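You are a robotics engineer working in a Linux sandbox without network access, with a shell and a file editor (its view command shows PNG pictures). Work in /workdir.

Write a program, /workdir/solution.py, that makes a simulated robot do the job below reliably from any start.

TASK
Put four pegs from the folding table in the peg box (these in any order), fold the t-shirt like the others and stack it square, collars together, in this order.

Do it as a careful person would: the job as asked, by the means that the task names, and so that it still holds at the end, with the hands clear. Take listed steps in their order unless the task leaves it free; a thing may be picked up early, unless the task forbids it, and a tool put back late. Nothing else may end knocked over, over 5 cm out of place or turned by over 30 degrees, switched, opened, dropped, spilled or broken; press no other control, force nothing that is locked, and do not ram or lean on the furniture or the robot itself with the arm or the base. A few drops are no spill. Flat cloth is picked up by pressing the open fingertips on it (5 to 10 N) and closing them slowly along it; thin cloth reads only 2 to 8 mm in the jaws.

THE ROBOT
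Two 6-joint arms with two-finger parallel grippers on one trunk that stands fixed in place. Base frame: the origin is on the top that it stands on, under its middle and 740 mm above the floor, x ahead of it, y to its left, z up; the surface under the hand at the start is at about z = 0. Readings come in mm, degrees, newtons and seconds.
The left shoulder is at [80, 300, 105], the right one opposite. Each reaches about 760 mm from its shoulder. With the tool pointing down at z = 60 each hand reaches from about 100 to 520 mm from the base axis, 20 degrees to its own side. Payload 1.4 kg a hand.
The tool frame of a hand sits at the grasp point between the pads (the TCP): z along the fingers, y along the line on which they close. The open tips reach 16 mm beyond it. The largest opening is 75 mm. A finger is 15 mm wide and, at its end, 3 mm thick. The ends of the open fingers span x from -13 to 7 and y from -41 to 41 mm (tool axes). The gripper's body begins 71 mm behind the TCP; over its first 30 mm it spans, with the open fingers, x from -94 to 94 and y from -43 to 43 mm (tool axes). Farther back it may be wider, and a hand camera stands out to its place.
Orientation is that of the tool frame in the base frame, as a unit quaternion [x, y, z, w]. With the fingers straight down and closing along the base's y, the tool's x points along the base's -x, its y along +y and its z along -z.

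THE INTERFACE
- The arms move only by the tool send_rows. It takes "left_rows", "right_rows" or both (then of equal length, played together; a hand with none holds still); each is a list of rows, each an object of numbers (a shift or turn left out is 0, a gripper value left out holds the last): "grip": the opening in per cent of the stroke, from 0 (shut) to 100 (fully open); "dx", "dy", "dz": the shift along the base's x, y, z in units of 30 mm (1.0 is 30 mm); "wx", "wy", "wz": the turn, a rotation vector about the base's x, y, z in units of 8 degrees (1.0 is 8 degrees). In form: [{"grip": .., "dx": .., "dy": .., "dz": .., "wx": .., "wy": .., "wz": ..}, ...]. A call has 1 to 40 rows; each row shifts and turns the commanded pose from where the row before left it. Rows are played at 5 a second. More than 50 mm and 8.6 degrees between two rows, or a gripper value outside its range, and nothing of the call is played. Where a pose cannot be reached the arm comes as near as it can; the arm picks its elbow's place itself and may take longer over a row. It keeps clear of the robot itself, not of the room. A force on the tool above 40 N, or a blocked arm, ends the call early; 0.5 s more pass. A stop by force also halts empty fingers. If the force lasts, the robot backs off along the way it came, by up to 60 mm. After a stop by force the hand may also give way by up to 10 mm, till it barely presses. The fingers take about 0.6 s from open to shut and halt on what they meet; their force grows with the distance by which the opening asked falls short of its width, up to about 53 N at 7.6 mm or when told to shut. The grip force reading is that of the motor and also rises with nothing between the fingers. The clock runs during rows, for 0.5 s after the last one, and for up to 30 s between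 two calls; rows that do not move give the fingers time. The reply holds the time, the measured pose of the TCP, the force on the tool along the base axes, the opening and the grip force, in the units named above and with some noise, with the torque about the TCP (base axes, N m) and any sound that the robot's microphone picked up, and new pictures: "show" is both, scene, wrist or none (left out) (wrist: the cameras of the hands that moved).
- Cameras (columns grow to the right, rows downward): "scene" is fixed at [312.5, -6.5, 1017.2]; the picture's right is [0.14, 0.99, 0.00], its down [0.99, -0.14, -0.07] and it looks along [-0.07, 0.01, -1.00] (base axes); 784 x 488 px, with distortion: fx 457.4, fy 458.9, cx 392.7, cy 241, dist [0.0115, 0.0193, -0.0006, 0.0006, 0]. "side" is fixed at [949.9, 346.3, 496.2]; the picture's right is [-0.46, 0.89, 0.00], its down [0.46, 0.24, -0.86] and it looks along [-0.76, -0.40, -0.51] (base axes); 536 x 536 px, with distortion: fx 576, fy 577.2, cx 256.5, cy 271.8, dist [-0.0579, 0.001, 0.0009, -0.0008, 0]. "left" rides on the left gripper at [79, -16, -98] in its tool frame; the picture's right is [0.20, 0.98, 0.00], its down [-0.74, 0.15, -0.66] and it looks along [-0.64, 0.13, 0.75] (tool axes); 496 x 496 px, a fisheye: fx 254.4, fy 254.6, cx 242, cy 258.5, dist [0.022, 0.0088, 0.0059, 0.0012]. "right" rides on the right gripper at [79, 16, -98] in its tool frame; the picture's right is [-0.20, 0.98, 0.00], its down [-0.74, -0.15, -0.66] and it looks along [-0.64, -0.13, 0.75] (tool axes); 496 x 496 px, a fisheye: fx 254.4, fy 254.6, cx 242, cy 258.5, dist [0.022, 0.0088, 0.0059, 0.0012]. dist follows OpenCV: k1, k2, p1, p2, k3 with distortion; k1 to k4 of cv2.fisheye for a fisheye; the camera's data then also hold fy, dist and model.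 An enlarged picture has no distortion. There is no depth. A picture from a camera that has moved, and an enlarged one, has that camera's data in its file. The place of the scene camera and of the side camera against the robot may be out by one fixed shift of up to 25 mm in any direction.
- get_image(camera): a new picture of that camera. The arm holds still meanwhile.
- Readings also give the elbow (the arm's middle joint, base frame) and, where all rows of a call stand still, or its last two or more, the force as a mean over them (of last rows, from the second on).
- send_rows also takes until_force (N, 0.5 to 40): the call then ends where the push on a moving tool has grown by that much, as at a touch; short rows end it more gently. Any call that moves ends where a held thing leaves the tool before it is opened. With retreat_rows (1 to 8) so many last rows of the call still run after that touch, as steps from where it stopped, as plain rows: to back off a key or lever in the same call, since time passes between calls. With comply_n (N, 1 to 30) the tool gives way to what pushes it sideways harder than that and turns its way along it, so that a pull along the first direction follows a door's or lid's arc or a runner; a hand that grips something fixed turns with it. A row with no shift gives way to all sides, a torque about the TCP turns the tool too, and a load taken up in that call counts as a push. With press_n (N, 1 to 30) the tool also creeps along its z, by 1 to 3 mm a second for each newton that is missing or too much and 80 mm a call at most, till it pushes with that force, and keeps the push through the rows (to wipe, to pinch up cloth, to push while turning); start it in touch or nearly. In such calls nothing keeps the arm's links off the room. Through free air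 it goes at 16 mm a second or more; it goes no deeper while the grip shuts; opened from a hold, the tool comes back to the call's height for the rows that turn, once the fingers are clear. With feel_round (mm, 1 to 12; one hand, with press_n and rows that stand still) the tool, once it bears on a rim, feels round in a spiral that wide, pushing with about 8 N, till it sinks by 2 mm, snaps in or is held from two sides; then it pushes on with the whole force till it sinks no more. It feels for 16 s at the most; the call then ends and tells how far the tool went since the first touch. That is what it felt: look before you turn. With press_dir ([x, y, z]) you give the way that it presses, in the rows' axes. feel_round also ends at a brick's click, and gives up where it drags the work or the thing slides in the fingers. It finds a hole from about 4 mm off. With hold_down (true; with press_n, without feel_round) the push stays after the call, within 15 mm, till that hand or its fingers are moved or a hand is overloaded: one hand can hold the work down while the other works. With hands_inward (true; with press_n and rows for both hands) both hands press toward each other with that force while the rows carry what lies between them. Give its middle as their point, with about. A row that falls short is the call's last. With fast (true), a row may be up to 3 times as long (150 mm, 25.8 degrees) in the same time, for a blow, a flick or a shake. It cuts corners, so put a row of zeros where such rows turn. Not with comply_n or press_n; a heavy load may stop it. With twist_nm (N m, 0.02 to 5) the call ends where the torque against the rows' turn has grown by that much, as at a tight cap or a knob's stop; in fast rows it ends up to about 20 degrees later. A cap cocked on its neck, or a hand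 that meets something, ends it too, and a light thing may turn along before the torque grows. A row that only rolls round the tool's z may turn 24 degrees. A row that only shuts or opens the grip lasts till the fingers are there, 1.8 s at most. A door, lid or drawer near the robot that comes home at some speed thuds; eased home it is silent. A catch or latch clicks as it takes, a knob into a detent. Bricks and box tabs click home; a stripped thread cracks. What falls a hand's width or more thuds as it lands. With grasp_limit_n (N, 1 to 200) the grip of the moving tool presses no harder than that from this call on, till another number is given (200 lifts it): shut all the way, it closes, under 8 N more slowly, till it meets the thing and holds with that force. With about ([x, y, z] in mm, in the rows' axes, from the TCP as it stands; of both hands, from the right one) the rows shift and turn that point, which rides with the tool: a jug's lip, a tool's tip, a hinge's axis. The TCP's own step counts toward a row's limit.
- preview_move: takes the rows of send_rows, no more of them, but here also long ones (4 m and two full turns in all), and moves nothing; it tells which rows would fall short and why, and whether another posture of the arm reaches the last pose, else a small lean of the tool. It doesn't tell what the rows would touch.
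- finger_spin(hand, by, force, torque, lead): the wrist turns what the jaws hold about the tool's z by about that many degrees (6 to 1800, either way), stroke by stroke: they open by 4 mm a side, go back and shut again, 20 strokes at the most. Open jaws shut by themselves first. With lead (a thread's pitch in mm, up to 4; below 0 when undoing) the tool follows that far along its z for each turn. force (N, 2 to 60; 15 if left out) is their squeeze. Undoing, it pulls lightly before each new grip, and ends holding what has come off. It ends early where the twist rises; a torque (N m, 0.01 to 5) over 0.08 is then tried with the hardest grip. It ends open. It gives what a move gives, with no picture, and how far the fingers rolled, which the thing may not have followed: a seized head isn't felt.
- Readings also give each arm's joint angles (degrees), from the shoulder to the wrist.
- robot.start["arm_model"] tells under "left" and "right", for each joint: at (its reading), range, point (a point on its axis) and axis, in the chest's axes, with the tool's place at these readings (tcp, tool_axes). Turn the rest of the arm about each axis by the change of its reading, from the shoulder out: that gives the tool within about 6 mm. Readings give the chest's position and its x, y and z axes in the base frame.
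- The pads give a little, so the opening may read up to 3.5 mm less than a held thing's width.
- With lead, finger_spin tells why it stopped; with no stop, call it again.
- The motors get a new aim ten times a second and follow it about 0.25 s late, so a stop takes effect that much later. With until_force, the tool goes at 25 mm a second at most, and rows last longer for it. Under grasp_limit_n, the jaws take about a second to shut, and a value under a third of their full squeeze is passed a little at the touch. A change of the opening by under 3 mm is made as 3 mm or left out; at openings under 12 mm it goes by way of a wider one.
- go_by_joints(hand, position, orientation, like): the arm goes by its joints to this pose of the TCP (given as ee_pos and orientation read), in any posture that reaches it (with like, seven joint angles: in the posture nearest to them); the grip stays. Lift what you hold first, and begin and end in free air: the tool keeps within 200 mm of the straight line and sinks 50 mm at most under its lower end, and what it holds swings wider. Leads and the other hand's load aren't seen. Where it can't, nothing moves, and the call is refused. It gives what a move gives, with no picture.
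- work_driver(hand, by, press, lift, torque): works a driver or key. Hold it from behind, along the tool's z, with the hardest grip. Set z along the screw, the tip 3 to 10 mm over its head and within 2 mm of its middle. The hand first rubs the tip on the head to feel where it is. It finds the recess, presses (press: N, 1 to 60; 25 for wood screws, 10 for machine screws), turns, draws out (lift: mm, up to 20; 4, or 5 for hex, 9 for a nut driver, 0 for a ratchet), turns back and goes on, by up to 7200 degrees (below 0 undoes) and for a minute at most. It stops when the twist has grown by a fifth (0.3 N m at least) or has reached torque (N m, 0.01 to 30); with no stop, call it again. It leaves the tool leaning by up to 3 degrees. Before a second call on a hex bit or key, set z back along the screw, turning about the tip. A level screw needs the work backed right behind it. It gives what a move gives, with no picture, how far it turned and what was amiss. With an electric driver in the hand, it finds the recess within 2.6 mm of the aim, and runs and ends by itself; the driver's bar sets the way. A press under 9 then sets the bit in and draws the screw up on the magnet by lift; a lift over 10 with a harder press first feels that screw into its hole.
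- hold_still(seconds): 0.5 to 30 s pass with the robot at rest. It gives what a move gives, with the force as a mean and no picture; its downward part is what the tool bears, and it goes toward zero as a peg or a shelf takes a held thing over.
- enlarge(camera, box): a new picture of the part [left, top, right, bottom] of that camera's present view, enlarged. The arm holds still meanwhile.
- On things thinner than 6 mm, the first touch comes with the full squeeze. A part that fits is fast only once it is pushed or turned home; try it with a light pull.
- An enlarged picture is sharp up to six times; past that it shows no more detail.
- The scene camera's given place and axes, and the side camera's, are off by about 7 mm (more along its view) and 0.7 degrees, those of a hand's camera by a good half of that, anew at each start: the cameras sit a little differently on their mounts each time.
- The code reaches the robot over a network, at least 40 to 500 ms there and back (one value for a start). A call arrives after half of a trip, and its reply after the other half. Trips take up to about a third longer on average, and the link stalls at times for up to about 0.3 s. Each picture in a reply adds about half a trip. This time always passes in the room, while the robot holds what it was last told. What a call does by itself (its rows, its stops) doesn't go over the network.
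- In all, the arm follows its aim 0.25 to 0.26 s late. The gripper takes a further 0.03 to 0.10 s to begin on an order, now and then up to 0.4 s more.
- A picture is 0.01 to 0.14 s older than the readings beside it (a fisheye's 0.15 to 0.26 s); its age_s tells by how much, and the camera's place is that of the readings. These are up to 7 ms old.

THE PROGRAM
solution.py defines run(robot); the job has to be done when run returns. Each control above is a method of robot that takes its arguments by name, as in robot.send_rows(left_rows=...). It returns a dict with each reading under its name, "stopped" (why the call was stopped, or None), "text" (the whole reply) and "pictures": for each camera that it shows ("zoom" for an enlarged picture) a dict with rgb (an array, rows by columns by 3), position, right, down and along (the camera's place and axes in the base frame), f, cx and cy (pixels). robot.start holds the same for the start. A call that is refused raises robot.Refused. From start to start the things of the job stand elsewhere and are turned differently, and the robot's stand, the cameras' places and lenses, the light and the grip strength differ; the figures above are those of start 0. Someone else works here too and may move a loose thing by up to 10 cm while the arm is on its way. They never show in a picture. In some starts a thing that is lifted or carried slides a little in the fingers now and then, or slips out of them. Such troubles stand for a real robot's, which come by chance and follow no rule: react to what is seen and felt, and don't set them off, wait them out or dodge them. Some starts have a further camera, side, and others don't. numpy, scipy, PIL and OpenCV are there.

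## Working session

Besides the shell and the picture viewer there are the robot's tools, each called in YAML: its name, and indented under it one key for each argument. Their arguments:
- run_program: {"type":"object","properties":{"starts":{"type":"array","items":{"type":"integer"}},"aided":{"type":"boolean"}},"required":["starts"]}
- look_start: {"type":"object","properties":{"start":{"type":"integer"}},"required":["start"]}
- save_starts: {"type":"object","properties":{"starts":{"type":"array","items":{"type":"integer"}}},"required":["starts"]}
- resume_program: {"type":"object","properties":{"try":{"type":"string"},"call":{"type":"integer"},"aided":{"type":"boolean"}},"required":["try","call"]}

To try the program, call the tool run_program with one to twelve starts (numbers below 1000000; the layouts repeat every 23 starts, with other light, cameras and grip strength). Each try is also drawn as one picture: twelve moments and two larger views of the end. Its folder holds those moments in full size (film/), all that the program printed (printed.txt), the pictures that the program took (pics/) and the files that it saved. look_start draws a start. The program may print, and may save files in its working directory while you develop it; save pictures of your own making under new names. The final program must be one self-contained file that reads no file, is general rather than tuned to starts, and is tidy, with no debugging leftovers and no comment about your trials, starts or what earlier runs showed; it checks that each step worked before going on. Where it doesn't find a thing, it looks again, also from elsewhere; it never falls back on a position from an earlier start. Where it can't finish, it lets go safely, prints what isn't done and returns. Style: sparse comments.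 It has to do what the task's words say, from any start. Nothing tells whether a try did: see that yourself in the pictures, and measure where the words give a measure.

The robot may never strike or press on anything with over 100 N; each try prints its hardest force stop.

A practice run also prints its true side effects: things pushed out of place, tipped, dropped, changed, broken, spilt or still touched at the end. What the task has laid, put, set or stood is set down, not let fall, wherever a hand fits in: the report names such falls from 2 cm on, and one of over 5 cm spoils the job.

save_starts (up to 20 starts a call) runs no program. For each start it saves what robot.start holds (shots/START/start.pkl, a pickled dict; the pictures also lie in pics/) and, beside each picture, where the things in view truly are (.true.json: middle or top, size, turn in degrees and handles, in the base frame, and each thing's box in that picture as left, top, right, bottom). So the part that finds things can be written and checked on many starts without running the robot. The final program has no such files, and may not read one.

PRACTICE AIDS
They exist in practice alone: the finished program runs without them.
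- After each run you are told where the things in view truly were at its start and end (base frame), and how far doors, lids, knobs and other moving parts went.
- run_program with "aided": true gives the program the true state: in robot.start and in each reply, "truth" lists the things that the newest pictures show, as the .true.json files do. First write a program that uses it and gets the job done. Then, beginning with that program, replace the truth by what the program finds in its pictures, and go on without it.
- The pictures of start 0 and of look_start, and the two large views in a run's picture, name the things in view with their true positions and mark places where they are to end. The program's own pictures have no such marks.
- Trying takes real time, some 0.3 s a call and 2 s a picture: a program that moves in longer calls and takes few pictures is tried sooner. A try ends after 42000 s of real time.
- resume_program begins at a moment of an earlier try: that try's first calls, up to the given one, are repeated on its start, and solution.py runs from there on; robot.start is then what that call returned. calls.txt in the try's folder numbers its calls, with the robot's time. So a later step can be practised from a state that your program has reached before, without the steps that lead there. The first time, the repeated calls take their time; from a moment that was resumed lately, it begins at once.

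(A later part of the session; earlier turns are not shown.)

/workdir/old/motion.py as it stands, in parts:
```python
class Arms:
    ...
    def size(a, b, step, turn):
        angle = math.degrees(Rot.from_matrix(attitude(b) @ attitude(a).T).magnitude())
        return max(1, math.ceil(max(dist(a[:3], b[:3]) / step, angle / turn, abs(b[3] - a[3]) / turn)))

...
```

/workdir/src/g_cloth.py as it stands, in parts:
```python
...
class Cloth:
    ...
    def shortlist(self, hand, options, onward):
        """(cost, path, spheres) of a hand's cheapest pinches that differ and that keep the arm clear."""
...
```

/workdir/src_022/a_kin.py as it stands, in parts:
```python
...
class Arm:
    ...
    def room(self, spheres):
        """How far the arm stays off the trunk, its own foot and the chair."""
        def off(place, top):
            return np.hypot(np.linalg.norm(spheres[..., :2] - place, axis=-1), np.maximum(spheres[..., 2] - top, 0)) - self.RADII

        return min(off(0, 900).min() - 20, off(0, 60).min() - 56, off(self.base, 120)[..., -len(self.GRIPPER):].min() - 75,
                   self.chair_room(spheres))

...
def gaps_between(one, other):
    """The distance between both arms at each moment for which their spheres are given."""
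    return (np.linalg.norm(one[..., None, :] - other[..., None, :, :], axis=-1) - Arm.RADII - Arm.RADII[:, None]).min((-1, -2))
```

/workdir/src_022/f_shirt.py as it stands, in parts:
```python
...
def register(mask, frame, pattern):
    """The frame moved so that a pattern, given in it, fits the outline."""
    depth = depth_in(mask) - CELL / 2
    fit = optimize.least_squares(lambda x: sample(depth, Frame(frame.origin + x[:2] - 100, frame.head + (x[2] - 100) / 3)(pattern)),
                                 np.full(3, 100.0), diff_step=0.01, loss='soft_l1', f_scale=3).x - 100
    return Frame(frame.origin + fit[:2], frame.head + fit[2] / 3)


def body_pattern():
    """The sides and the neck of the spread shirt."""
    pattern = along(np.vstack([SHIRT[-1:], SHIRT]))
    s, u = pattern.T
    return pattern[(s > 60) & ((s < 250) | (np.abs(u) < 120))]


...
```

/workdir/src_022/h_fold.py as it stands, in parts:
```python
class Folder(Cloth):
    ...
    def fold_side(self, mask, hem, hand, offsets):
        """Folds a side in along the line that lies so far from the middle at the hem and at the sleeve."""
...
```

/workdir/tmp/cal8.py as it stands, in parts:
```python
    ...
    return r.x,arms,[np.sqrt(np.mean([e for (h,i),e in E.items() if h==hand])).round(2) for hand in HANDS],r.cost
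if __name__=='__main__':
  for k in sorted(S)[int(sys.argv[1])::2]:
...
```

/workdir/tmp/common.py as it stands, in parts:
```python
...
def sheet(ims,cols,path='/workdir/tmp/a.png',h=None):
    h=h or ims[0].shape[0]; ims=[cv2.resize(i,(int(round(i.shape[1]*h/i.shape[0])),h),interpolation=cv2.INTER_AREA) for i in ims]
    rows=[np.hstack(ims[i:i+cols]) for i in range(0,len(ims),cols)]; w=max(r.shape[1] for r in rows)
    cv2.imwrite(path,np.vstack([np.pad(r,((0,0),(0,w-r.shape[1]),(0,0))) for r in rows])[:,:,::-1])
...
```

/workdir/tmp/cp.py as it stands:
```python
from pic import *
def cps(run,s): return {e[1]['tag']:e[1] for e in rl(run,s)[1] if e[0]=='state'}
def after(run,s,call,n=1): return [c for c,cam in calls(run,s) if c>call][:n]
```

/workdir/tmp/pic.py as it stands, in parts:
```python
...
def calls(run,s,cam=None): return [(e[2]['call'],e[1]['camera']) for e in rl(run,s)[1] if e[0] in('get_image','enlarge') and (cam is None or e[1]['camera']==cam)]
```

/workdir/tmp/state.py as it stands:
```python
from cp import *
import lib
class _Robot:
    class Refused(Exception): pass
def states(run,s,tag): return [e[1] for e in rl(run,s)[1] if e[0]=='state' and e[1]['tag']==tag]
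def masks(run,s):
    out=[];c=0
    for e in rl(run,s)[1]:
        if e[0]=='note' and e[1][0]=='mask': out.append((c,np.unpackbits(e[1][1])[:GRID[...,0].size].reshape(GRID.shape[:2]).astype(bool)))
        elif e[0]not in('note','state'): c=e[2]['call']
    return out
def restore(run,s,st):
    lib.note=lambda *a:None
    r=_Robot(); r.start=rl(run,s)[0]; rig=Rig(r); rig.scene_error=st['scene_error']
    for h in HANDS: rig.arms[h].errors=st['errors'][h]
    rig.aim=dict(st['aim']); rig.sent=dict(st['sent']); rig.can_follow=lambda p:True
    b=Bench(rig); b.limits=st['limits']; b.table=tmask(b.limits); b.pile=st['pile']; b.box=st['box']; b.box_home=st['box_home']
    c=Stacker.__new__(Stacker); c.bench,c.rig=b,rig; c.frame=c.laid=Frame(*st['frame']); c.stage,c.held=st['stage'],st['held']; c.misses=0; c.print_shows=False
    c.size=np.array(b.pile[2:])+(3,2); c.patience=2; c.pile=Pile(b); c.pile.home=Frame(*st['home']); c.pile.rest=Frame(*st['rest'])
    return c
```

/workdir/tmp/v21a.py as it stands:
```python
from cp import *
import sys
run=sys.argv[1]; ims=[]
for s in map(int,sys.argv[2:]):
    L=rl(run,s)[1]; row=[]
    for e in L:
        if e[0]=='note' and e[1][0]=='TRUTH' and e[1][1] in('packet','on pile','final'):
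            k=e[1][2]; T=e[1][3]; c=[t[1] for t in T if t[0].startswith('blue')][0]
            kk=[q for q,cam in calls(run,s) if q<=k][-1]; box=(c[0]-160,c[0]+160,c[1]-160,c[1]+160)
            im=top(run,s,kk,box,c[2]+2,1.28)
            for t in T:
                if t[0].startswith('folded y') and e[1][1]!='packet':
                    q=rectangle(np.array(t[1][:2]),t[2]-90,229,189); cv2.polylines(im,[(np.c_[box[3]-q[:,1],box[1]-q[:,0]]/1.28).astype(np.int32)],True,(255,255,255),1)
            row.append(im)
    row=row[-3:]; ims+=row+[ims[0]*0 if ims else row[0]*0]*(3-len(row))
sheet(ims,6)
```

```bash
cd /workdir && cat tmp/lib.py | head -30; cat > tmp/sf2.py <<'E'
from state import *
import sys,lib
r=lambda v:str(np.round(v).astype(int).tolist()).replace(' ','')
def spread_case(run,s,k=0):
    st=states(run,s,'spread')[k]; c=restore(run,s,st)
    mask=[m for call,m in masks(run,s) if call<=st['call']][-1]
    return c,mask,register(mask,c.frame,body_pattern())
if __name__=='__main__':
  for run,s in (('021',124),('022',138),('022',152),('022',145)):
    c,mask,hem=spread_case(run,s); print(run,s,r(hem.origin),round(hem.head),'box',r(c.bench.box[0]))
    def choose(options,onward):
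        lists={h:c.shortlist(h,f,onward) for h,f in options.items()}
        for h,l in lists.items():
            arm=c.rig.arms[h]
            print(' ',h,' '.join(f"{o[0]:.0f}:{r(o[1][1][3:])}r{arm.room(o[2]):.0f}" for o in lists[h][:9]))
        a,b=lists.values()
        for y in b[:9]: print('   ',r(y[1][1][3:]),[ (int(gaps_between(x[2],y[2]).min()),int(gaps_between(x[2],y[2]).argmin())) for x in a[:7]])
        raise StopIteration
    c.choose=choose
    try: c.fold_side(mask,hem,'left',c.size[1]/2+np.array([-13.5,-6]))
    except StopIteration: pass
E
python3 tmp/sf2.py
```

```text
import sys,glob; sys.path.insert(0,'/workdir/tmp')
from common import *
import time
for f in sorted(glob.glob('/workdir/src/[a-j]_*.py')): exec(compile(open(f).read(),f,'exec'))
def show(a,x0=-80,x1=900,y0=-660,y1=660):
    a=np.asarray(a)
    if a.dtype==bool: a=a*255.
    if a.ndim==2: a=np.dstack([a]*3)
    i0,j0=cell_of((x0,y0)).astype(int); i1,j1=cell_of((x1,y1)).astype(int)
    return np.ascontiguousarray(np.clip(a[i0:i1,j0:j1],0,255).astype(np.uint8)[::-1,::-1])
def draw(im,pts,col=(255,0,0),closed=True):
    cv2.polylines(im,[np.round(cell_of(pts)[:,::-1]*16).astype(np.int32)],closed,col,1,cv2.LINE_8,4)
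def dot(im,p,col=(255,0,0),r=3): cv2.circle(im,tuple(np.round(cell_of(p)[::-1]).astype(int).tolist()),r,col,-1)
def tmask(lim): return ((GRID>lim[0])&(GRID<lim[1])).all(-1)
021 124 [140,-1] 0 box [38,-109]
  left 3:[1,0,0]r196 10:[1,12,0]r194 14:[-19,0,0]r195 15:[21,0,0]r199 17:[1,24,1]r181 22:[-19,11,-4]r193 22:[21,-11,-4]r201 22:[21,11,4]r195 24:[1,36,1]r167
  right 4:[1,0,0]r39 5:[181,0,0]r28 11:[1,-12,0]r68 11:[1,12,0]r13 12:[21,0,0]r34 28:[181,12,0]r3 12:[181,-12,0]r48 12:[161,0,0]r28 12:[-19,0,0]r56
    [1,0,0] [(-30, 16), (-33, 11), (-41, 16), (-19, 12), (-14, 16), (-49, 16), (-14, 16)]
    [181,0,0] [(3, 2), (1, 0), (0, 2), (6, 2), (3, 0), (1, 0), (14, 2)]
    [1,-12,0] [(-13, 16), (-13, 11), (-23, 15), (-7, 12), (0, 16), (-27, 16), (-6, 16)]
    [1,12,0] [(-15, 16), (-25, 16), (-23, 16), (-8, 16), (-24, 16), (-29, 16), (3, 1)]
    [21,0,0] [(-44, 16), (-44, 16), (-55, 16), (-31, 16), (-23, 16), (-63, 16), (-28, 16)]
    [181,12,0] [(17, 2), (13, 2), (15, 2), (18, 2), (10, 1), (13, 2), (25, 2)]
    [181,-12,0] [(-5, 16), (-15, 16), (-13, 16), (0, 1), (-16, 16), (-19, 16), (5, 1)]
    [161,0,0] [(-11, 2), (-13, 0), (-14, 2), (-9, 2), (-10, 0), (-13, 0), (0, 2)]
    [-19,0,0] [(-14, 16), (-19, 11), (-24, 16), (-4, 12), (-4, 16), (-32, 16), (2, 16)]
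022 138 [140,-10] -5 box [31,-124]
  left 3:[-3,0,0]r191 10:[-3,12,-1]r180 15:[-23,0,0]r182 15:[17,0,0]r191 17:[-3,24,-1]r169 22:[-23,11,-5]r176 22:[17,12,3]r181 24:[-3,36,-2]r155 27:[-43,0,0]r174
  right 4:[-3,0,0]r34 4:[177,0,0]r17 11:[-3,-12,1]r60 11:[-3,12,-1]r11 12:[177,-12,1]r44 12:[17,0,0]r25 12:[157,0,0]r20 12:[-23,0,0]r53 19:[-3,-24,1]r85
    [-3,0,0] [(-37, 16), (-42, 15), (-34, 11), (-27, 15), (-47, 13), (-40, 11), (-36, 12)]
    [177,0,0] [(4, 2), (-1, 2), (1, 2), (6, 2), (-1, 0), (-1, 2), (0, 2)]
    [-3,-12,1] [(-30, 0), (-23, 14), (-35, 0), (-20, 0), (-21, 13), (-21, 8), (-16, 12)]
    [-3,12,-1] [(-15, 16), (-27, 16), (-23, 16), (-11, 16), (-37, 16), (-30, 16), (-23, 16)]
    [177,-12,1] [(-6, 16), (-18, 16), (-14, 16), (-2, 16), (-29, 16), (-21, 16), (-15, 16)]
    [17,0,0] [(-52, 16), (-54, 16), (-45, 11), (-41, 16), (-55, 13), (-50, 11), (-46, 12)]
    [157,0,0] [(-9, 2), (-16, 2), (-12, 2), (-7, 2), (-16, 0), (-16, 2), (-16, 2)]
    [-23,0,0] [(-20, 16), (-27, 14), (-20, 11), (-11, 15), (-34, 13), (-26, 11), (-21, 12)]
    [-3,-24,1] [(-5, 0), (-13, 16), (-9, 0), (4, 0), (-26, 16), (-16, 16), (-9, 16)]
022 152 [148,-2] 0 box [31,-124]
  left 3:[1,0,0]r198 10:[1,12,0]r189 14:[-19,0,0]r195 15:[21,0,0]r200 17:[1,24,0]r171 21:[-19,11,-4]r175 22:[21,-11,-4]r203 22:[21,11,4]r198 24:[1,36,1]r159
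  right 4:[1,0,0]r49 5:[181,0,0]r37 11:[1,-12,0]r75 11:[1,12,0]r26 12:[21,0,0]r41 12:[181,12,0]r14 12:[181,-12,0]r48 12:[161,0,0]r30 12:[-19,0,0]r68
    [1,0,0] [(-30, 16), (-31, 16), (-40, 16), (-26, 13), (15, 7), (-26, 16), (-17, 0)]
    [181,0,0] [(-12, 2), (-14, 0), (-15, 2), (-10, 2), (-6, 0), (-14, 0), (-3, 2)]
    [1,-12,0] [(-9, 15), (-2, 16), (-18, 14), (-12, 13), (-3, 7), (1, 6), (-5, 14)]
    [1,12,0] [(-23, 0), (-29, 16), (-28, 0), (-17, 0), (0, 16), (-30, 16), (-15, 2)]
    [21,0,0] [(-43, 16), (-42, 16), (-53, 16), (-36, 13), (8, 5), (-37, 16), (-30, 16)]
    [181,12,0] [(4, 2), (-2, 1), (2, 2), (5, 2), (-4, 1), (-2, 1), (11, 2)]
    [181,-12,0] [(-20, 1), (-21, 16), (-25, 1), (-16, 1), (-17, 7), (-22, 16), (-12, 1)]
    [161,0,0] [(-27, 2), (-29, 0), (-30, 2), (-25, 2), (-20, 0), (-29, 0), (-17, 2)]
    [-19,0,0] [(-14, 16), (-17, 16), (-25, 15), (-10, 13), (19, 6), (-14, 16), (-7, 0)]
022 145 [126,0] -6 box [31,-124]
  left 3:[-5,0,0]r188 10:[-5,12,-1]r176 15:[-25,0,0]r180 15:[15,0,0]r191 17:[-5,24,-2]r164 22:[-25,11,-5]r171 22:[15,12,3]r180 24:[-5,36,-3]r151 27:[-45,0,0]r172
  right 4:[-5,0,0]r38 4:[175,0,0]r14 11:[-5,-12,1]r62 11:[-5,12,-1]r17 12:[175,-12,1]r39 12:[15,0,0]r24 12:[155,0,0]r19 13:[-25,0,0]r58 19:[-5,-24,2]r83
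    [-5,0,0] [(-42, 16), (-42, 16), (-52, 16), (-30, 16), (-45, 12), (-40, 12), (-50, 16)]
    [175,0,0] [(3, 2), (-1, 2), (0, 2), (5, 2), (-1, 0), (-1, 2), (0, 2)]
    [-5,-12,1] [(-26, 15), (-16, 14), (-33, 16), (-16, 11), (-19, 12), (-18, 12), (-31, 15)]
    [-5,12,-1] [(-20, 16), (-31, 16), (-27, 16), (-15, 16), (-39, 16), (-32, 16), (-29, 16)]
    [175,-12,1] [(-10, 16), (-20, 16), (-16, 16), (-5, 16), (-30, 16), (-22, 16), (-18, 16)]
    [15,0,0] [(-55, 16), (-53, 16), (-65, 16), (-43, 16), (-50, 16), (-48, 16), (-63, 16)]
    [155,0,0] [(-11, 2), (-16, 2), (-14, 2), (-9, 2), (-16, 0), (-16, 2), (-16, 2)]
    [-25,0,0] [(-25, 16), (-28, 16), (-35, 16), (-14, 16), (-34, 12), (-28, 12), (-34, 16)]
    [-5,-24,2] [(-9, 16), (-17, 16), (-20, 16), (0, 16), (-27, 16), (-19, 16), (-19, 16)]
```

```bash
cd /workdir && for s in 139 144 146; do echo == $s; grep -v 'preview_move\|# shirt' runs/022_start$s/log.txt | grep -B11 '^spoilt' | grep -v '^lacking\|^mask\|^try\|enlarge' | cut -c1-190; done
```

```text
== 139
  #153 t=379.5 +14s send_rows 15 l[112, 588, 197] w25.7 F[0, -2, 0] r[117, -588, 201] w25.7 F[0, 1, 0]
stage hem False
open [10.3, -17.1, -7.2] [149.4, -3.1] 0.97
CHECKPOINT spread 154 3154
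pinch {'left': [457.6, 213.9, 16.9, 2.3, -12.0, -0.5], 'right': [154.2, 136.3, 16.0, 182.3, 0.0, -0.0]}
  #157 t=387.9 +11s send_rows 18 l[459, 215, 65] w34.8 F[-12, 2, -4] r[156, 135, 64] w34.8 F[0, 2, 2]
  #158 t=389.5 +22s send_rows 5 l[462, 215, 16] w34.8 F[11, 0, 8] r[154, 137, 20] w34.8 F[0, 5, 8] right hand out of reach, approached as far as the arm can: row 5 (row 5: the arm would meet
  #159 t=391.2 +39s send_rows 4 l[459, 216, 57] w24.7 F[5, 0, 1] r[155, 133, 58] w25.7 F[0, 0, -1]
spoilt a pinch came up empty
  #161 t=395.9 +14s send_rows 19 l[111, 591, 184] w24.7 F[0, 1, 2] r[110, -591, 189] w25.7 F[0, 1, 0]
pinch {'left': [454.2, 213.6, 16.9, 2.1, -12.0, -0.4], 'right': [154.4, 134.2, 16.0, 182.1, 0.0, -0.0]}
  #165 t=404.6 +10s send_rows 18 l[455, 216, 70] w34.8 F[-9, 2, -4] r[154, 137, 70] w34.8 F[-1, -3, -1]
  #166 t=406.2 +18s send_rows 5 l[454, 216, 18] w34.8 F[5, -1, 2] r[155, 136, 21] w34.8 F[0, 3, 9] right hand out of reach, approached as far as the arm can: row 5 (row 5: the arm would meet
  #167 t=407.8 +36s send_rows 4 l[454, 215, 60] w24.7 F[2, 0, -2] r[156, 134, 55] w24.7 F[0, -3, -2]
spoilt a pinch came up empty
== 144
pinch {'left': [134.8, 139.3, 16.0, -6.4, 0.0, 0.0], 'right': [107.3, -143.7, 16.9, -6.4, -11.9, 1.3]}
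  #223 t=534.6 +11s send_rows 11 l[137, 142, 70] w35.0 F[-1, -1, 3] r[109, -140, 70] w35.0 F[1, 1, 2]
  #224 t=536.4 +36s send_rows 5 l[134, 141, 22] w35.0 F[0, 1, 0] r[102, -147, 59] w35.0 F[2, -1, 1] stopped in row 5 (right hand): the force on the tool passed its limit at 47 N (the reading
  #225 t=538.1 +63s send_rows 4 l[133, 141, 73] w25.9 F[3, 0, -3] r[106, -144, 107] w25.9 F[-2, -1, -3]
spoilt a pinch came up empty
--
expect the left side is not folded straight -13.54
pinch {'right': [394.8, -269.0, 16.0, -12.1, 0.0, 0.0], 'left': [104.7, -131.0, 16.9, -172.1, -11.9, -1.7]}
  #258 t=631.1 +11s send_rows 14 l[105, -133, 68] w35.0 F[2, -11, 3] r[394, -268, 69] w34.6 F[8, 1, 1]
  #259 t=632.8 +33s send_rows 5 l[105, -133, 59] w35.0 F[0, 1, 22] r[395, -268, 17] w34.6 F[5, 0, 8]
  #260 t=634.5 +75s send_rows 5 l[104, -121, 57] w0.0 F[0, 2, 21] r[396, -259, 17] w3.1 F[0, -2, 6]
  #261 t=636.4 +88s send_rows 6 l[108, -141, 58] w41.3 F[0, 6, 20]
  #262 t=637.6 +63s send_rows 5 l[107, -130, 27] w12.2 F[0, -4, 1] stopped in row 4 (left hand): the force on the tool passed its limit at 40 N (the readings are from after the stop); the co
  #263 t=639.3 +68s send_rows 4 l[108, -130, 73] w26.2 F[0, 1, -3] r[396, -259, 69] w26.2 F[-1, 1, -3]
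spoilt a pinch came up empty
== 146
left_ft_force: [2.4, -0.4, 3.1]
left_torque: [0.06, 0.03, -0.02]
left_width: 4.2
left_grip_force: 11.5
left
  #162 t=422.9 +159s send_rows 4 r[132, -60, 85] w26.0 F[1, -1, -3]
  #164 t=426.7 +164s send_rows 14 r[110, -594, 195] w26.0 F[0, 2, -2]
place [[147.0, 20.0], 0] 12.5
  #165 t=432.7 +260s send_rows 11 l[203, -169, 550] w4.2 F[2, -5, 9]
  #166 t=437.2 +202s send_rows 19 l[488, 254, 23] w4.2 F[-8, 0, 0]
  #167 t=438.9 +83s send_rows 4 l[490, 255, 70] w26.2 F[-8, 1, -4]
spoilt the cloth slipped or the arm was stopped
```

```bash
cd /workdir && python3 tmp/v21a.py 022 139 142 144 145 149 151 152 156; for s in 139 142 144 145 149 151 152 156; do echo == $s; grep -E '^(strip|packet|on pile|showing|laid|TRUTH on|TRUTH packet)' runs/022_start$s/log.txt | uniq | cut -c1-200; done
```

```text
== 139
strip [[582.1, 0.6], 1.57] 446.3 [82.4, 84.7, 85.1, 87.3, 87.8] [-82.0, -83.6, -85.3, -86.9, -88.6]
packet [[211.3, -14.0], 2.49] [233.8, 179.4] 5.57 0.95 [-1.1, 1.8, -0.7]
TRUTH packet 201 [['blue t-shi', [227.0, -10.0, 15.0], None], ['folded yel', [357.0, 372.0, 31.0], 69.0], ['folded red', [352.0, 378.0, 10.0], 66.0]]
packet [[211.3, -14.0], 2.49] [233.8, 179.4] 5.57 0.95 [-1.1, 1.8, -0.7]
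packet [[211.3, -14.1], 2.51] [233.8, 179.4] 5.58 0.95 [-1.1, 1.7, -0.7]
laid {'left': [-3.7, -6.0, -4.5], 'right': [-2.8, 2.7, 4.6]}
packet [[513.3, 13.2], 8.35] [237.0, 183.4] 2.98 0.94 [-0.8, -3.1, 3.9]
showing None
on pile [[515.4, 15.6], 5.6] [-2.3, -2.2] 2.75 -5.78 13.92
TRUTH on pile 250 [['blue t-shi', [525.0, 16.0, 55.0], None], ['folded yel', [513.0, 15.0, 31.0], 95.0], ['folded red', [502.0, 15.0, 10.0], 92.0]]
packet [[347.5, 382.9], -16.67] [231.9, 185.1] 8.16 0.95 [-4.7, 0.4, 4.7]
showing None
on pile [[354.6, 391.7], -15.32] [-4.5, -10.3] -1.35 -6.84 13.58
TRUTH on pile 316 [['blue t-shi', [358.0, 373.0, 55.0], None], ['folded yel', [348.0, 374.0, 31.0], 73.0], ['folded red', [341.0, 380.0, 10.0], 71.0]]
== 142
strip [[564.2, -2.4], -1.01] 442.3 [76.8, 75.9, 74.9, 78.0, 79.0] [-77.4, -76.3, -77.3, -76.2, -79.1]
packet [[215.0, 1.9], 0.33] [203.5, 166.0] -0.71 0.93 [1.7, -0.8, -0.8]
TRUTH packet 211 [['blue t-shi', [220.0, 1.0, 16.0], None]]
packet [[215.0, 1.9], 0.33] [203.5, 166.0] -0.71 0.93 [1.7, -0.8, -0.8]
packet [[215.0, 1.9], 0.32] [203.5, 165.9] -0.72 0.93 [1.7, -0.8, -0.8]
laid {'left': [-3.5, -3.3, 1.0], 'right': [-5.1, 2.7, 1.7]}
packet [[471.7, 5.3], 6.89] [220.3, 163.5] 3.77 0.96 [-0.4, -2.9, 3.2]
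showing None
on pile [[480.2, 6.7], 5.43] [-8.6, -0.6] 1.46 -2.47 11.22
TRUTH on pile 273 [['blue t-shi', [480.0, 7.0, 55.0], None], ['folded yel', [479.0, 7.0, 31.0], 94.0], ['folded red', [473.0, 11.0, 10.0], 91.0]]
packet [[669.0, -131.3], -116.17] [217.2, 165.5] 3.33 0.97 [0.3, -1.0, 0.7]
showing -1.0
on pile [[664.6, -139.4], -118.4] [-9.2, 0.1] 2.23 -4.4 13.52
TRUTH on pile 318 [['blue t-shi', [662.0, -137.0, 55.0], None], ['folded yel', [662.0, -136.0, 31.0], -30.0], ['folded red', [663.0, -137.0, 10.0], -33.0]]
== 144
strip [[537.5, -65.7], -9.23] 447.41 [76.0, 78.4, 78.8, 89.1, 89.8] [-74.3, -81.4, -83.3, -85.2, -89.7]
packet [[182.3, -4.2], -6.57] [225.8, 182.7] 6.34 0.9 [1.1, 0.5, -3.0]
TRUTH packet 291 [['blue t-shi', [198.0, -10.0, 15.0], None], ['folded yel', [388.0, 289.0, 31.0], 100.0], ['folded red', [375.0, 288.0, 10.0], 97.0]]
packet [[182.3, -4.2], -6.57] [225.8, 182.7] 6.34 0.9 [1.1, 0.5, -3.0]
packet [[182.2, -4.2], -6.63] [225.8, 182.6] 6.46 0.9 [1.1, 0.4, -2.9]
laid {'left': [2.6, 0.2, 0.7], 'right': [-7.6, -2.1, 4.6]}
packet [[428.3, -10.8], 17.23] [211.1, 220.6] 14.87 0.83 [3.7, -26.2, 25.6]
showing -29.0
on pile [[426.6, -7.9], 8.37] [1.3, -3.1] 8.87 16.27 37.21
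TRUTH on pile 347 [['blue t-shi', [442.0, -19.0, 53.0], None], ['folded yel', [453.0, -4.0, 31.0], 97.0], ['folded red', [440.0, -8.0, 10.0], 95.0]]
== 145
strip [[550.7, -46.6], -6.14] 443.9 [81.3, 81.8, 82.0, 79.9, 81.9] [-80.5, -79.4, -77.8, -80.9, -80.1]
packet [[188.1, -15.2], -2.18] [229.8, 169.0] 3.71 0.91 [-1.2, 1.3, -0.3]
TRUTH packet 188 [['blue t-shi', [202.0, -16.0, 15.0], None], ['folded yel', [416.0, 447.0, 31.0], 90.0], ['folded red', [405.0, 455.0, 10.0], 88.0]]
packet [[188.1, -15.2], -2.18] [229.8, 169.0] 3.71 0.91 [-1.2, 1.3, -0.3]
packet [[188.0, -15.2], -2.22] [229.8, 169.0] 3.72 0.91 [-1.2, 1.2, -0.3]
laid {'left': [-5.4, -2.3, -1.0], 'right': [-3.6, 3.2, 1.2]}
packet [[478.0, -35.9], 9.49] [244.8, 174.4] 3.84 0.94 [-3.8, -1.5, 4.5]
showing None
on pile [[479.4, -29.9], 8.17] [-2.2, -5.7] 1.32 3.46 17.43
TRUTH on pile 231 [['blue t-shi', [489.0, -32.0, 55.0], None], ['folded yel', [478.0, -31.0, 31.0], 97.0], ['folded red', [465.0, -37.0, 10.0], 94.0]]
packet [[443.9, 459.5], 5.01] [243.4, 175.4] 1.73 0.94 [-1.6, -2.1, 3.6]
showing None
on pile [[444.5, 464.6], 2.6] [-0.8, -5.1] 2.41 2.03 16.9
TRUTH on pile 267 [['blue t-shi', [457.0, 453.0, 55.0], None], ['folded yel', [446.0, 455.0, 31.0], 92.0], ['folded red', [434.0, 455.0, 10.0], 89.0]]
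== 149
strip [[558.7, 26.4], 4.28] 439.52 [80.0, 81.6, 82.4, 78.7, 80.2] [-81.1, -81.6, -80.1, -80.3, -82.3]
packet [[206.4, -7.1], 2.13] [225.0, 167.1] 5.37 0.93 [-1.5, 3.9, -2.3]
TRUTH packet 192 [['blue t-shi', [223.0, -6.0, 15.0], None]]
packet [[206.4, -7.1], 2.13] [225.0, 167.1] 5.37 0.93 [-1.5, 3.9, -2.3]
laid {'left': [-4.8, -1.9, 5.9], 'right': [-3.8, 1.6, -1.8]}
packet [[520.0, -8.0], 0.48] [214.6, 170.2] 9.62 0.94 [1.9, -5.8, 3.6]
showing None
on pile [[521.0, -6.1], -0.18] [-1.0, -1.8] 0.66 -5.38 7.94
TRUTH on pile 247 [['blue t-shi', [528.0, -8.0, 57.0], None], ['folded yel', [520.0, -5.0, 31.0], 88.0], ['folded red', [508.0, 2.0, 10.0], 85.0]]
packet [[682.2, -86.0], -106.38] [213.6, 172.4] 6.61 0.94 [0.7, -4.0, 3.4]
showing None
on pile [[685.4, -87.1], -105.9] [-0.1, -3.4] -0.48 -5.94 8.05
TRUTH on pile 290 [['blue t-shi', [680.0, -94.0, 56.0], None], ['folded yel', [685.0, -88.0, 31.0], -19.0], ['folded red', [689.0, -80.0, 10.0], -23.0]]
== 151
strip [[558.7, -47.4], -8.5] 448.36 [81.8, 83.0, 82.8, 82.4, 81.9] [-80.6, -78.0, -78.4, -79.4, -81.0]
packet [[211.5, -0.1], -6.9] [202.5, 168.3] 1.59 0.94 [1.5, 0.6, -2.0]
TRUTH packet 284 [['blue t-shi', [218.0, -3.0, 17.0], None], ['folded yel', [370.0, 323.0, 31.0], 87.0], ['folded red', [360.0, 336.0, 10.0], 84.0]]
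packet [[211.5, -0.1], -6.9] [202.5, 168.3] 1.59 0.94 [1.5, 0.6, -2.0]
packet [[210.7, -0.2], -7.18] [205.5, 169.4] 4.19 0.94 [1.5, 0.5, -2.0]
laid {'left': [-6.1, 4.2, 5.0], 'right': [-5.5, -0.6, 0.2]}
packet [[459.5, -15.4], 9.67] [218.4, 173.4] 4.64 0.94 [2.0, -2.6, 0.6]
showing -1.0
on pile [[469.4, -9.3], 8.35] [-10.6, -4.6] 1.32 -5.53 14.16
TRUTH on pile 320 [['blue t-shi', [471.0, -14.0, 56.0], None], ['folded yel', [468.0, -10.0, 31.0], 97.0], ['folded red', [456.0, -12.0, 10.0], 94.0]]
packet [[372.6, 240.4], -5.48] [213.9, 170.5] 4.18 0.94 [2.5, -2.4, 0.0]
showing 1.0
on pile [[384.4, 244.2], -7.16] [-11.3, -5.2] 1.68 -4.37 17.59
TRUTH on pile 348 [['blue t-shi', [383.0, 236.0, 56.0], None], ['folded yel', [381.0, 240.0, 31.0], 82.0], ['folded red', [372.0, 251.0, 10.0], 79.0]]
== 152
strip [[564.8, -12.6], -0.28] 447.5 [89.0, 89.3, 89.6, 87.9, 86.2] [-87.0, -86.7, -84.4, -84.1, -89.8]
packet [[191.1, -16.6], -2.36] [233.2, 195.1] 3.84 0.9 [-3.0, 1.5, 0.5]
TRUTH packet 286 [['blue t-shi', [211.0, -18.0, 15.0], None], ['folded yel', [387.0, 453.0, 31.0], 106.0], ['folded red', [374.0, 452.0, 10.0], 104.0]]
packet [[191.1, -16.6], -2.36] [233.2, 195.1] 3.84 0.9 [-3.0, 1.5, 0.5]
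packet [[191.0, -16.4], -2.31] [233.0, 194.6] 3.81 0.9 [-2.8, 1.5, 0.5]
laid {'left': [-4.9, -5.4, 1.7], 'right': [-5.6, 2.5, 0.1]}
packet [[493.1, 0.0], 7.45] [233.8, 201.5] 2.1 0.9 [-0.5, -4.6, 5.0]
showing None
on pile [[502.9, 7.7], 5.84] [-10.5, -6.6] 1.61 -2.08 19.56
TRUTH on pile 330 [['blue t-shi', [504.0, 3.0, 55.0], None], ['folded yel', [500.0, 6.0, 31.0], 95.0], ['folded red', [487.0, 5.0, 10.0], 92.0]]
packet [[396.3, 456.4], 18.8] [233.0, 203.7] 1.79 0.9 [0.8, -5.9, 5.5]
showing None
on pile [[405.9, 466.3], 19.12] [-12.3, -6.2] -0.33 -1.77 18.73
TRUTH on pile 384 [['blue t-shi', [409.0, 453.0, 55.0], None], ['folded yel', [405.0, 455.0, 31.0], 108.0], ['folded red', [393.0, 450.0, 10.0], 105.0]]
== 156
strip [[552.5, 7.5], -1.09] 422.75 [82.6, 85.7, 86.9, 88.0, 89.1] [-79.7, -82.5, -83.4, -82.2, -86.9]
packet [[185.9, 16.0], 0.37] [250.1, 178.4] 5.09 0.95 [-0.2, 1.2, -1.0]
TRUTH packet 200 [['blue t-shi', [204.0, 15.0, 14.0], None], ['folded yel', [314.0, 374.0, 31.0], 92.0], ['folded red', [302.0, 381.0, 10.0], 90.0]]
packet [[185.9, 16.0], 0.37] [250.1, 178.4] 5.09 0.95 [-0.2, 1.2, -1.0]
packet [[186.0, 16.0], 0.23] [250.1, 178.3] 5.06 0.95 [-0.2, 1.1, -0.9]
laid {'left': [-4.8, 0.6, 3.8], 'right': [-1.2, 1.0, 4.7]}
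packet [[452.9, 14.4], 4.66] [263.9, 188.7] 4.23 0.94 [3.3, -5.3, 2.6]
showing None
on pile [[456.0, 16.8], 0.9] [-3.2, -2.3] 3.76 19.41 30.28
TRUTH on pile 244 [['blue t-shi', [468.0, 12.0, 54.0], None], ['folded yel', [456.0, 15.0, 31.0], 89.0], ['folded red', [446.0, 18.0, 10.0], 86.0]]
packet [[322.0, 386.2], 0.61] [261.0, 186.0] 5.99 0.95 [1.3, -4.3, 2.9]
showing None
on pile [[323.6, 389.0], -1.61] [-1.5, -2.8] 2.22 16.51 24.76
TRUTH on pile 287 [['blue t-shi', [339.0, 379.0, 53.0], None], ['folded yel', [327.0, 383.0, 31.0], 84.0], ['folded red', [317.0, 391.0, 10.0], 81.0]]
```

View /workdir/tmp/a.png

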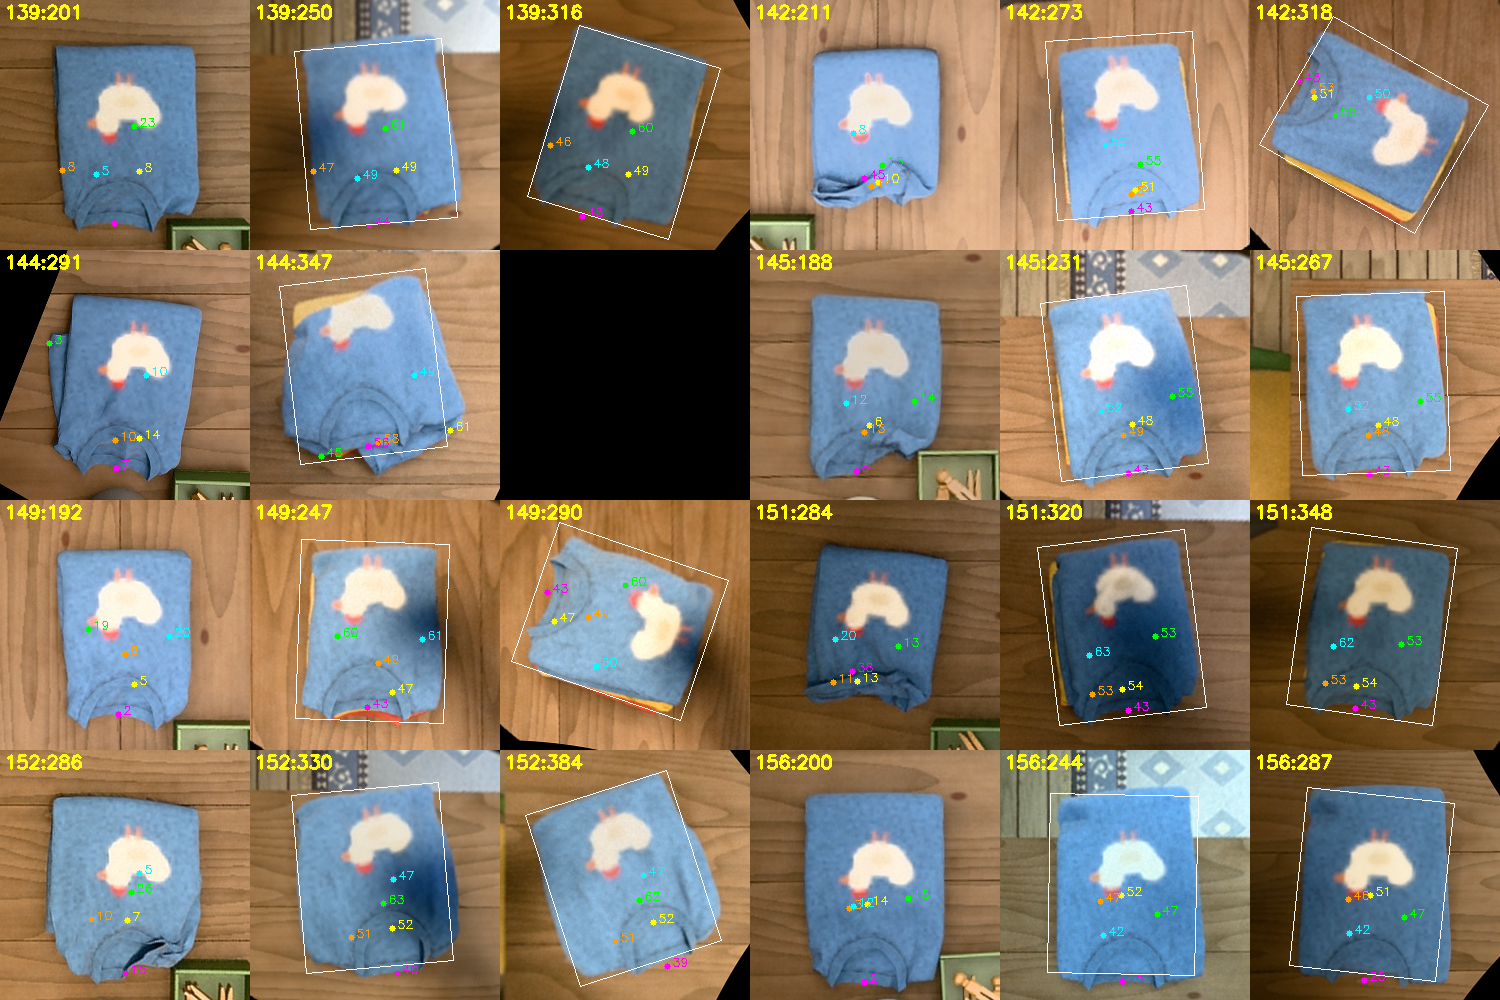

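```bash
cd /workdir && cat > tmp/v23a.py <<'E'
from state import *
import sys
run=sys.argv[1]; ims=[]
for s in map(int,sys.argv[2:]):
    sp=states(run,s,'spread'); 
    for st in sp[-1:]:
        cs=[c for c,m in masks(run,s) if c>=st['call']]
        cams=dict(calls(run,s)); cs=[max(c for c in cams if c<=k and cams[c]=='scene') for k in cs]
        cs=list(dict.fromkeys(cs))[:4]
        ims+=[top(run,s,c,(40,640,-300,280),4,1.6) for c in cs]+[np.zeros((375,363,3),np.uint8)]*(4-len(cs))
sheet(ims,4)
E
python3 tmp/v23a.py 022 156 144 146 142; grep -n "offsets = \|off = \|size\[1\] +" src_021/h_fold.py src/h_fold.py
```

```text
src_021/h_fold.py:61:        offsets = half + np.array([-12.0, -1.0])
src_021/h_fold.py:77:            off = edges(mask, fit, (110, 170, 230, 290, 350))[0] - half - (-7, -5, -3, -3, -5)
src/h_fold.py:61:        offsets = half + np.array([-13.5, -6.0])
src/h_fold.py:77:            off = edges(mask, fit, (110, 170, 230, 290, 350))[0] - half + 9
src/h_fold.py:102:        self.expect(max(np.abs(left - right - self.size[1] + 7)[2:].max() - 22, np.ptp(strip.of(GRID[mask])[:, 1]) - self.size[1] - 32,
```

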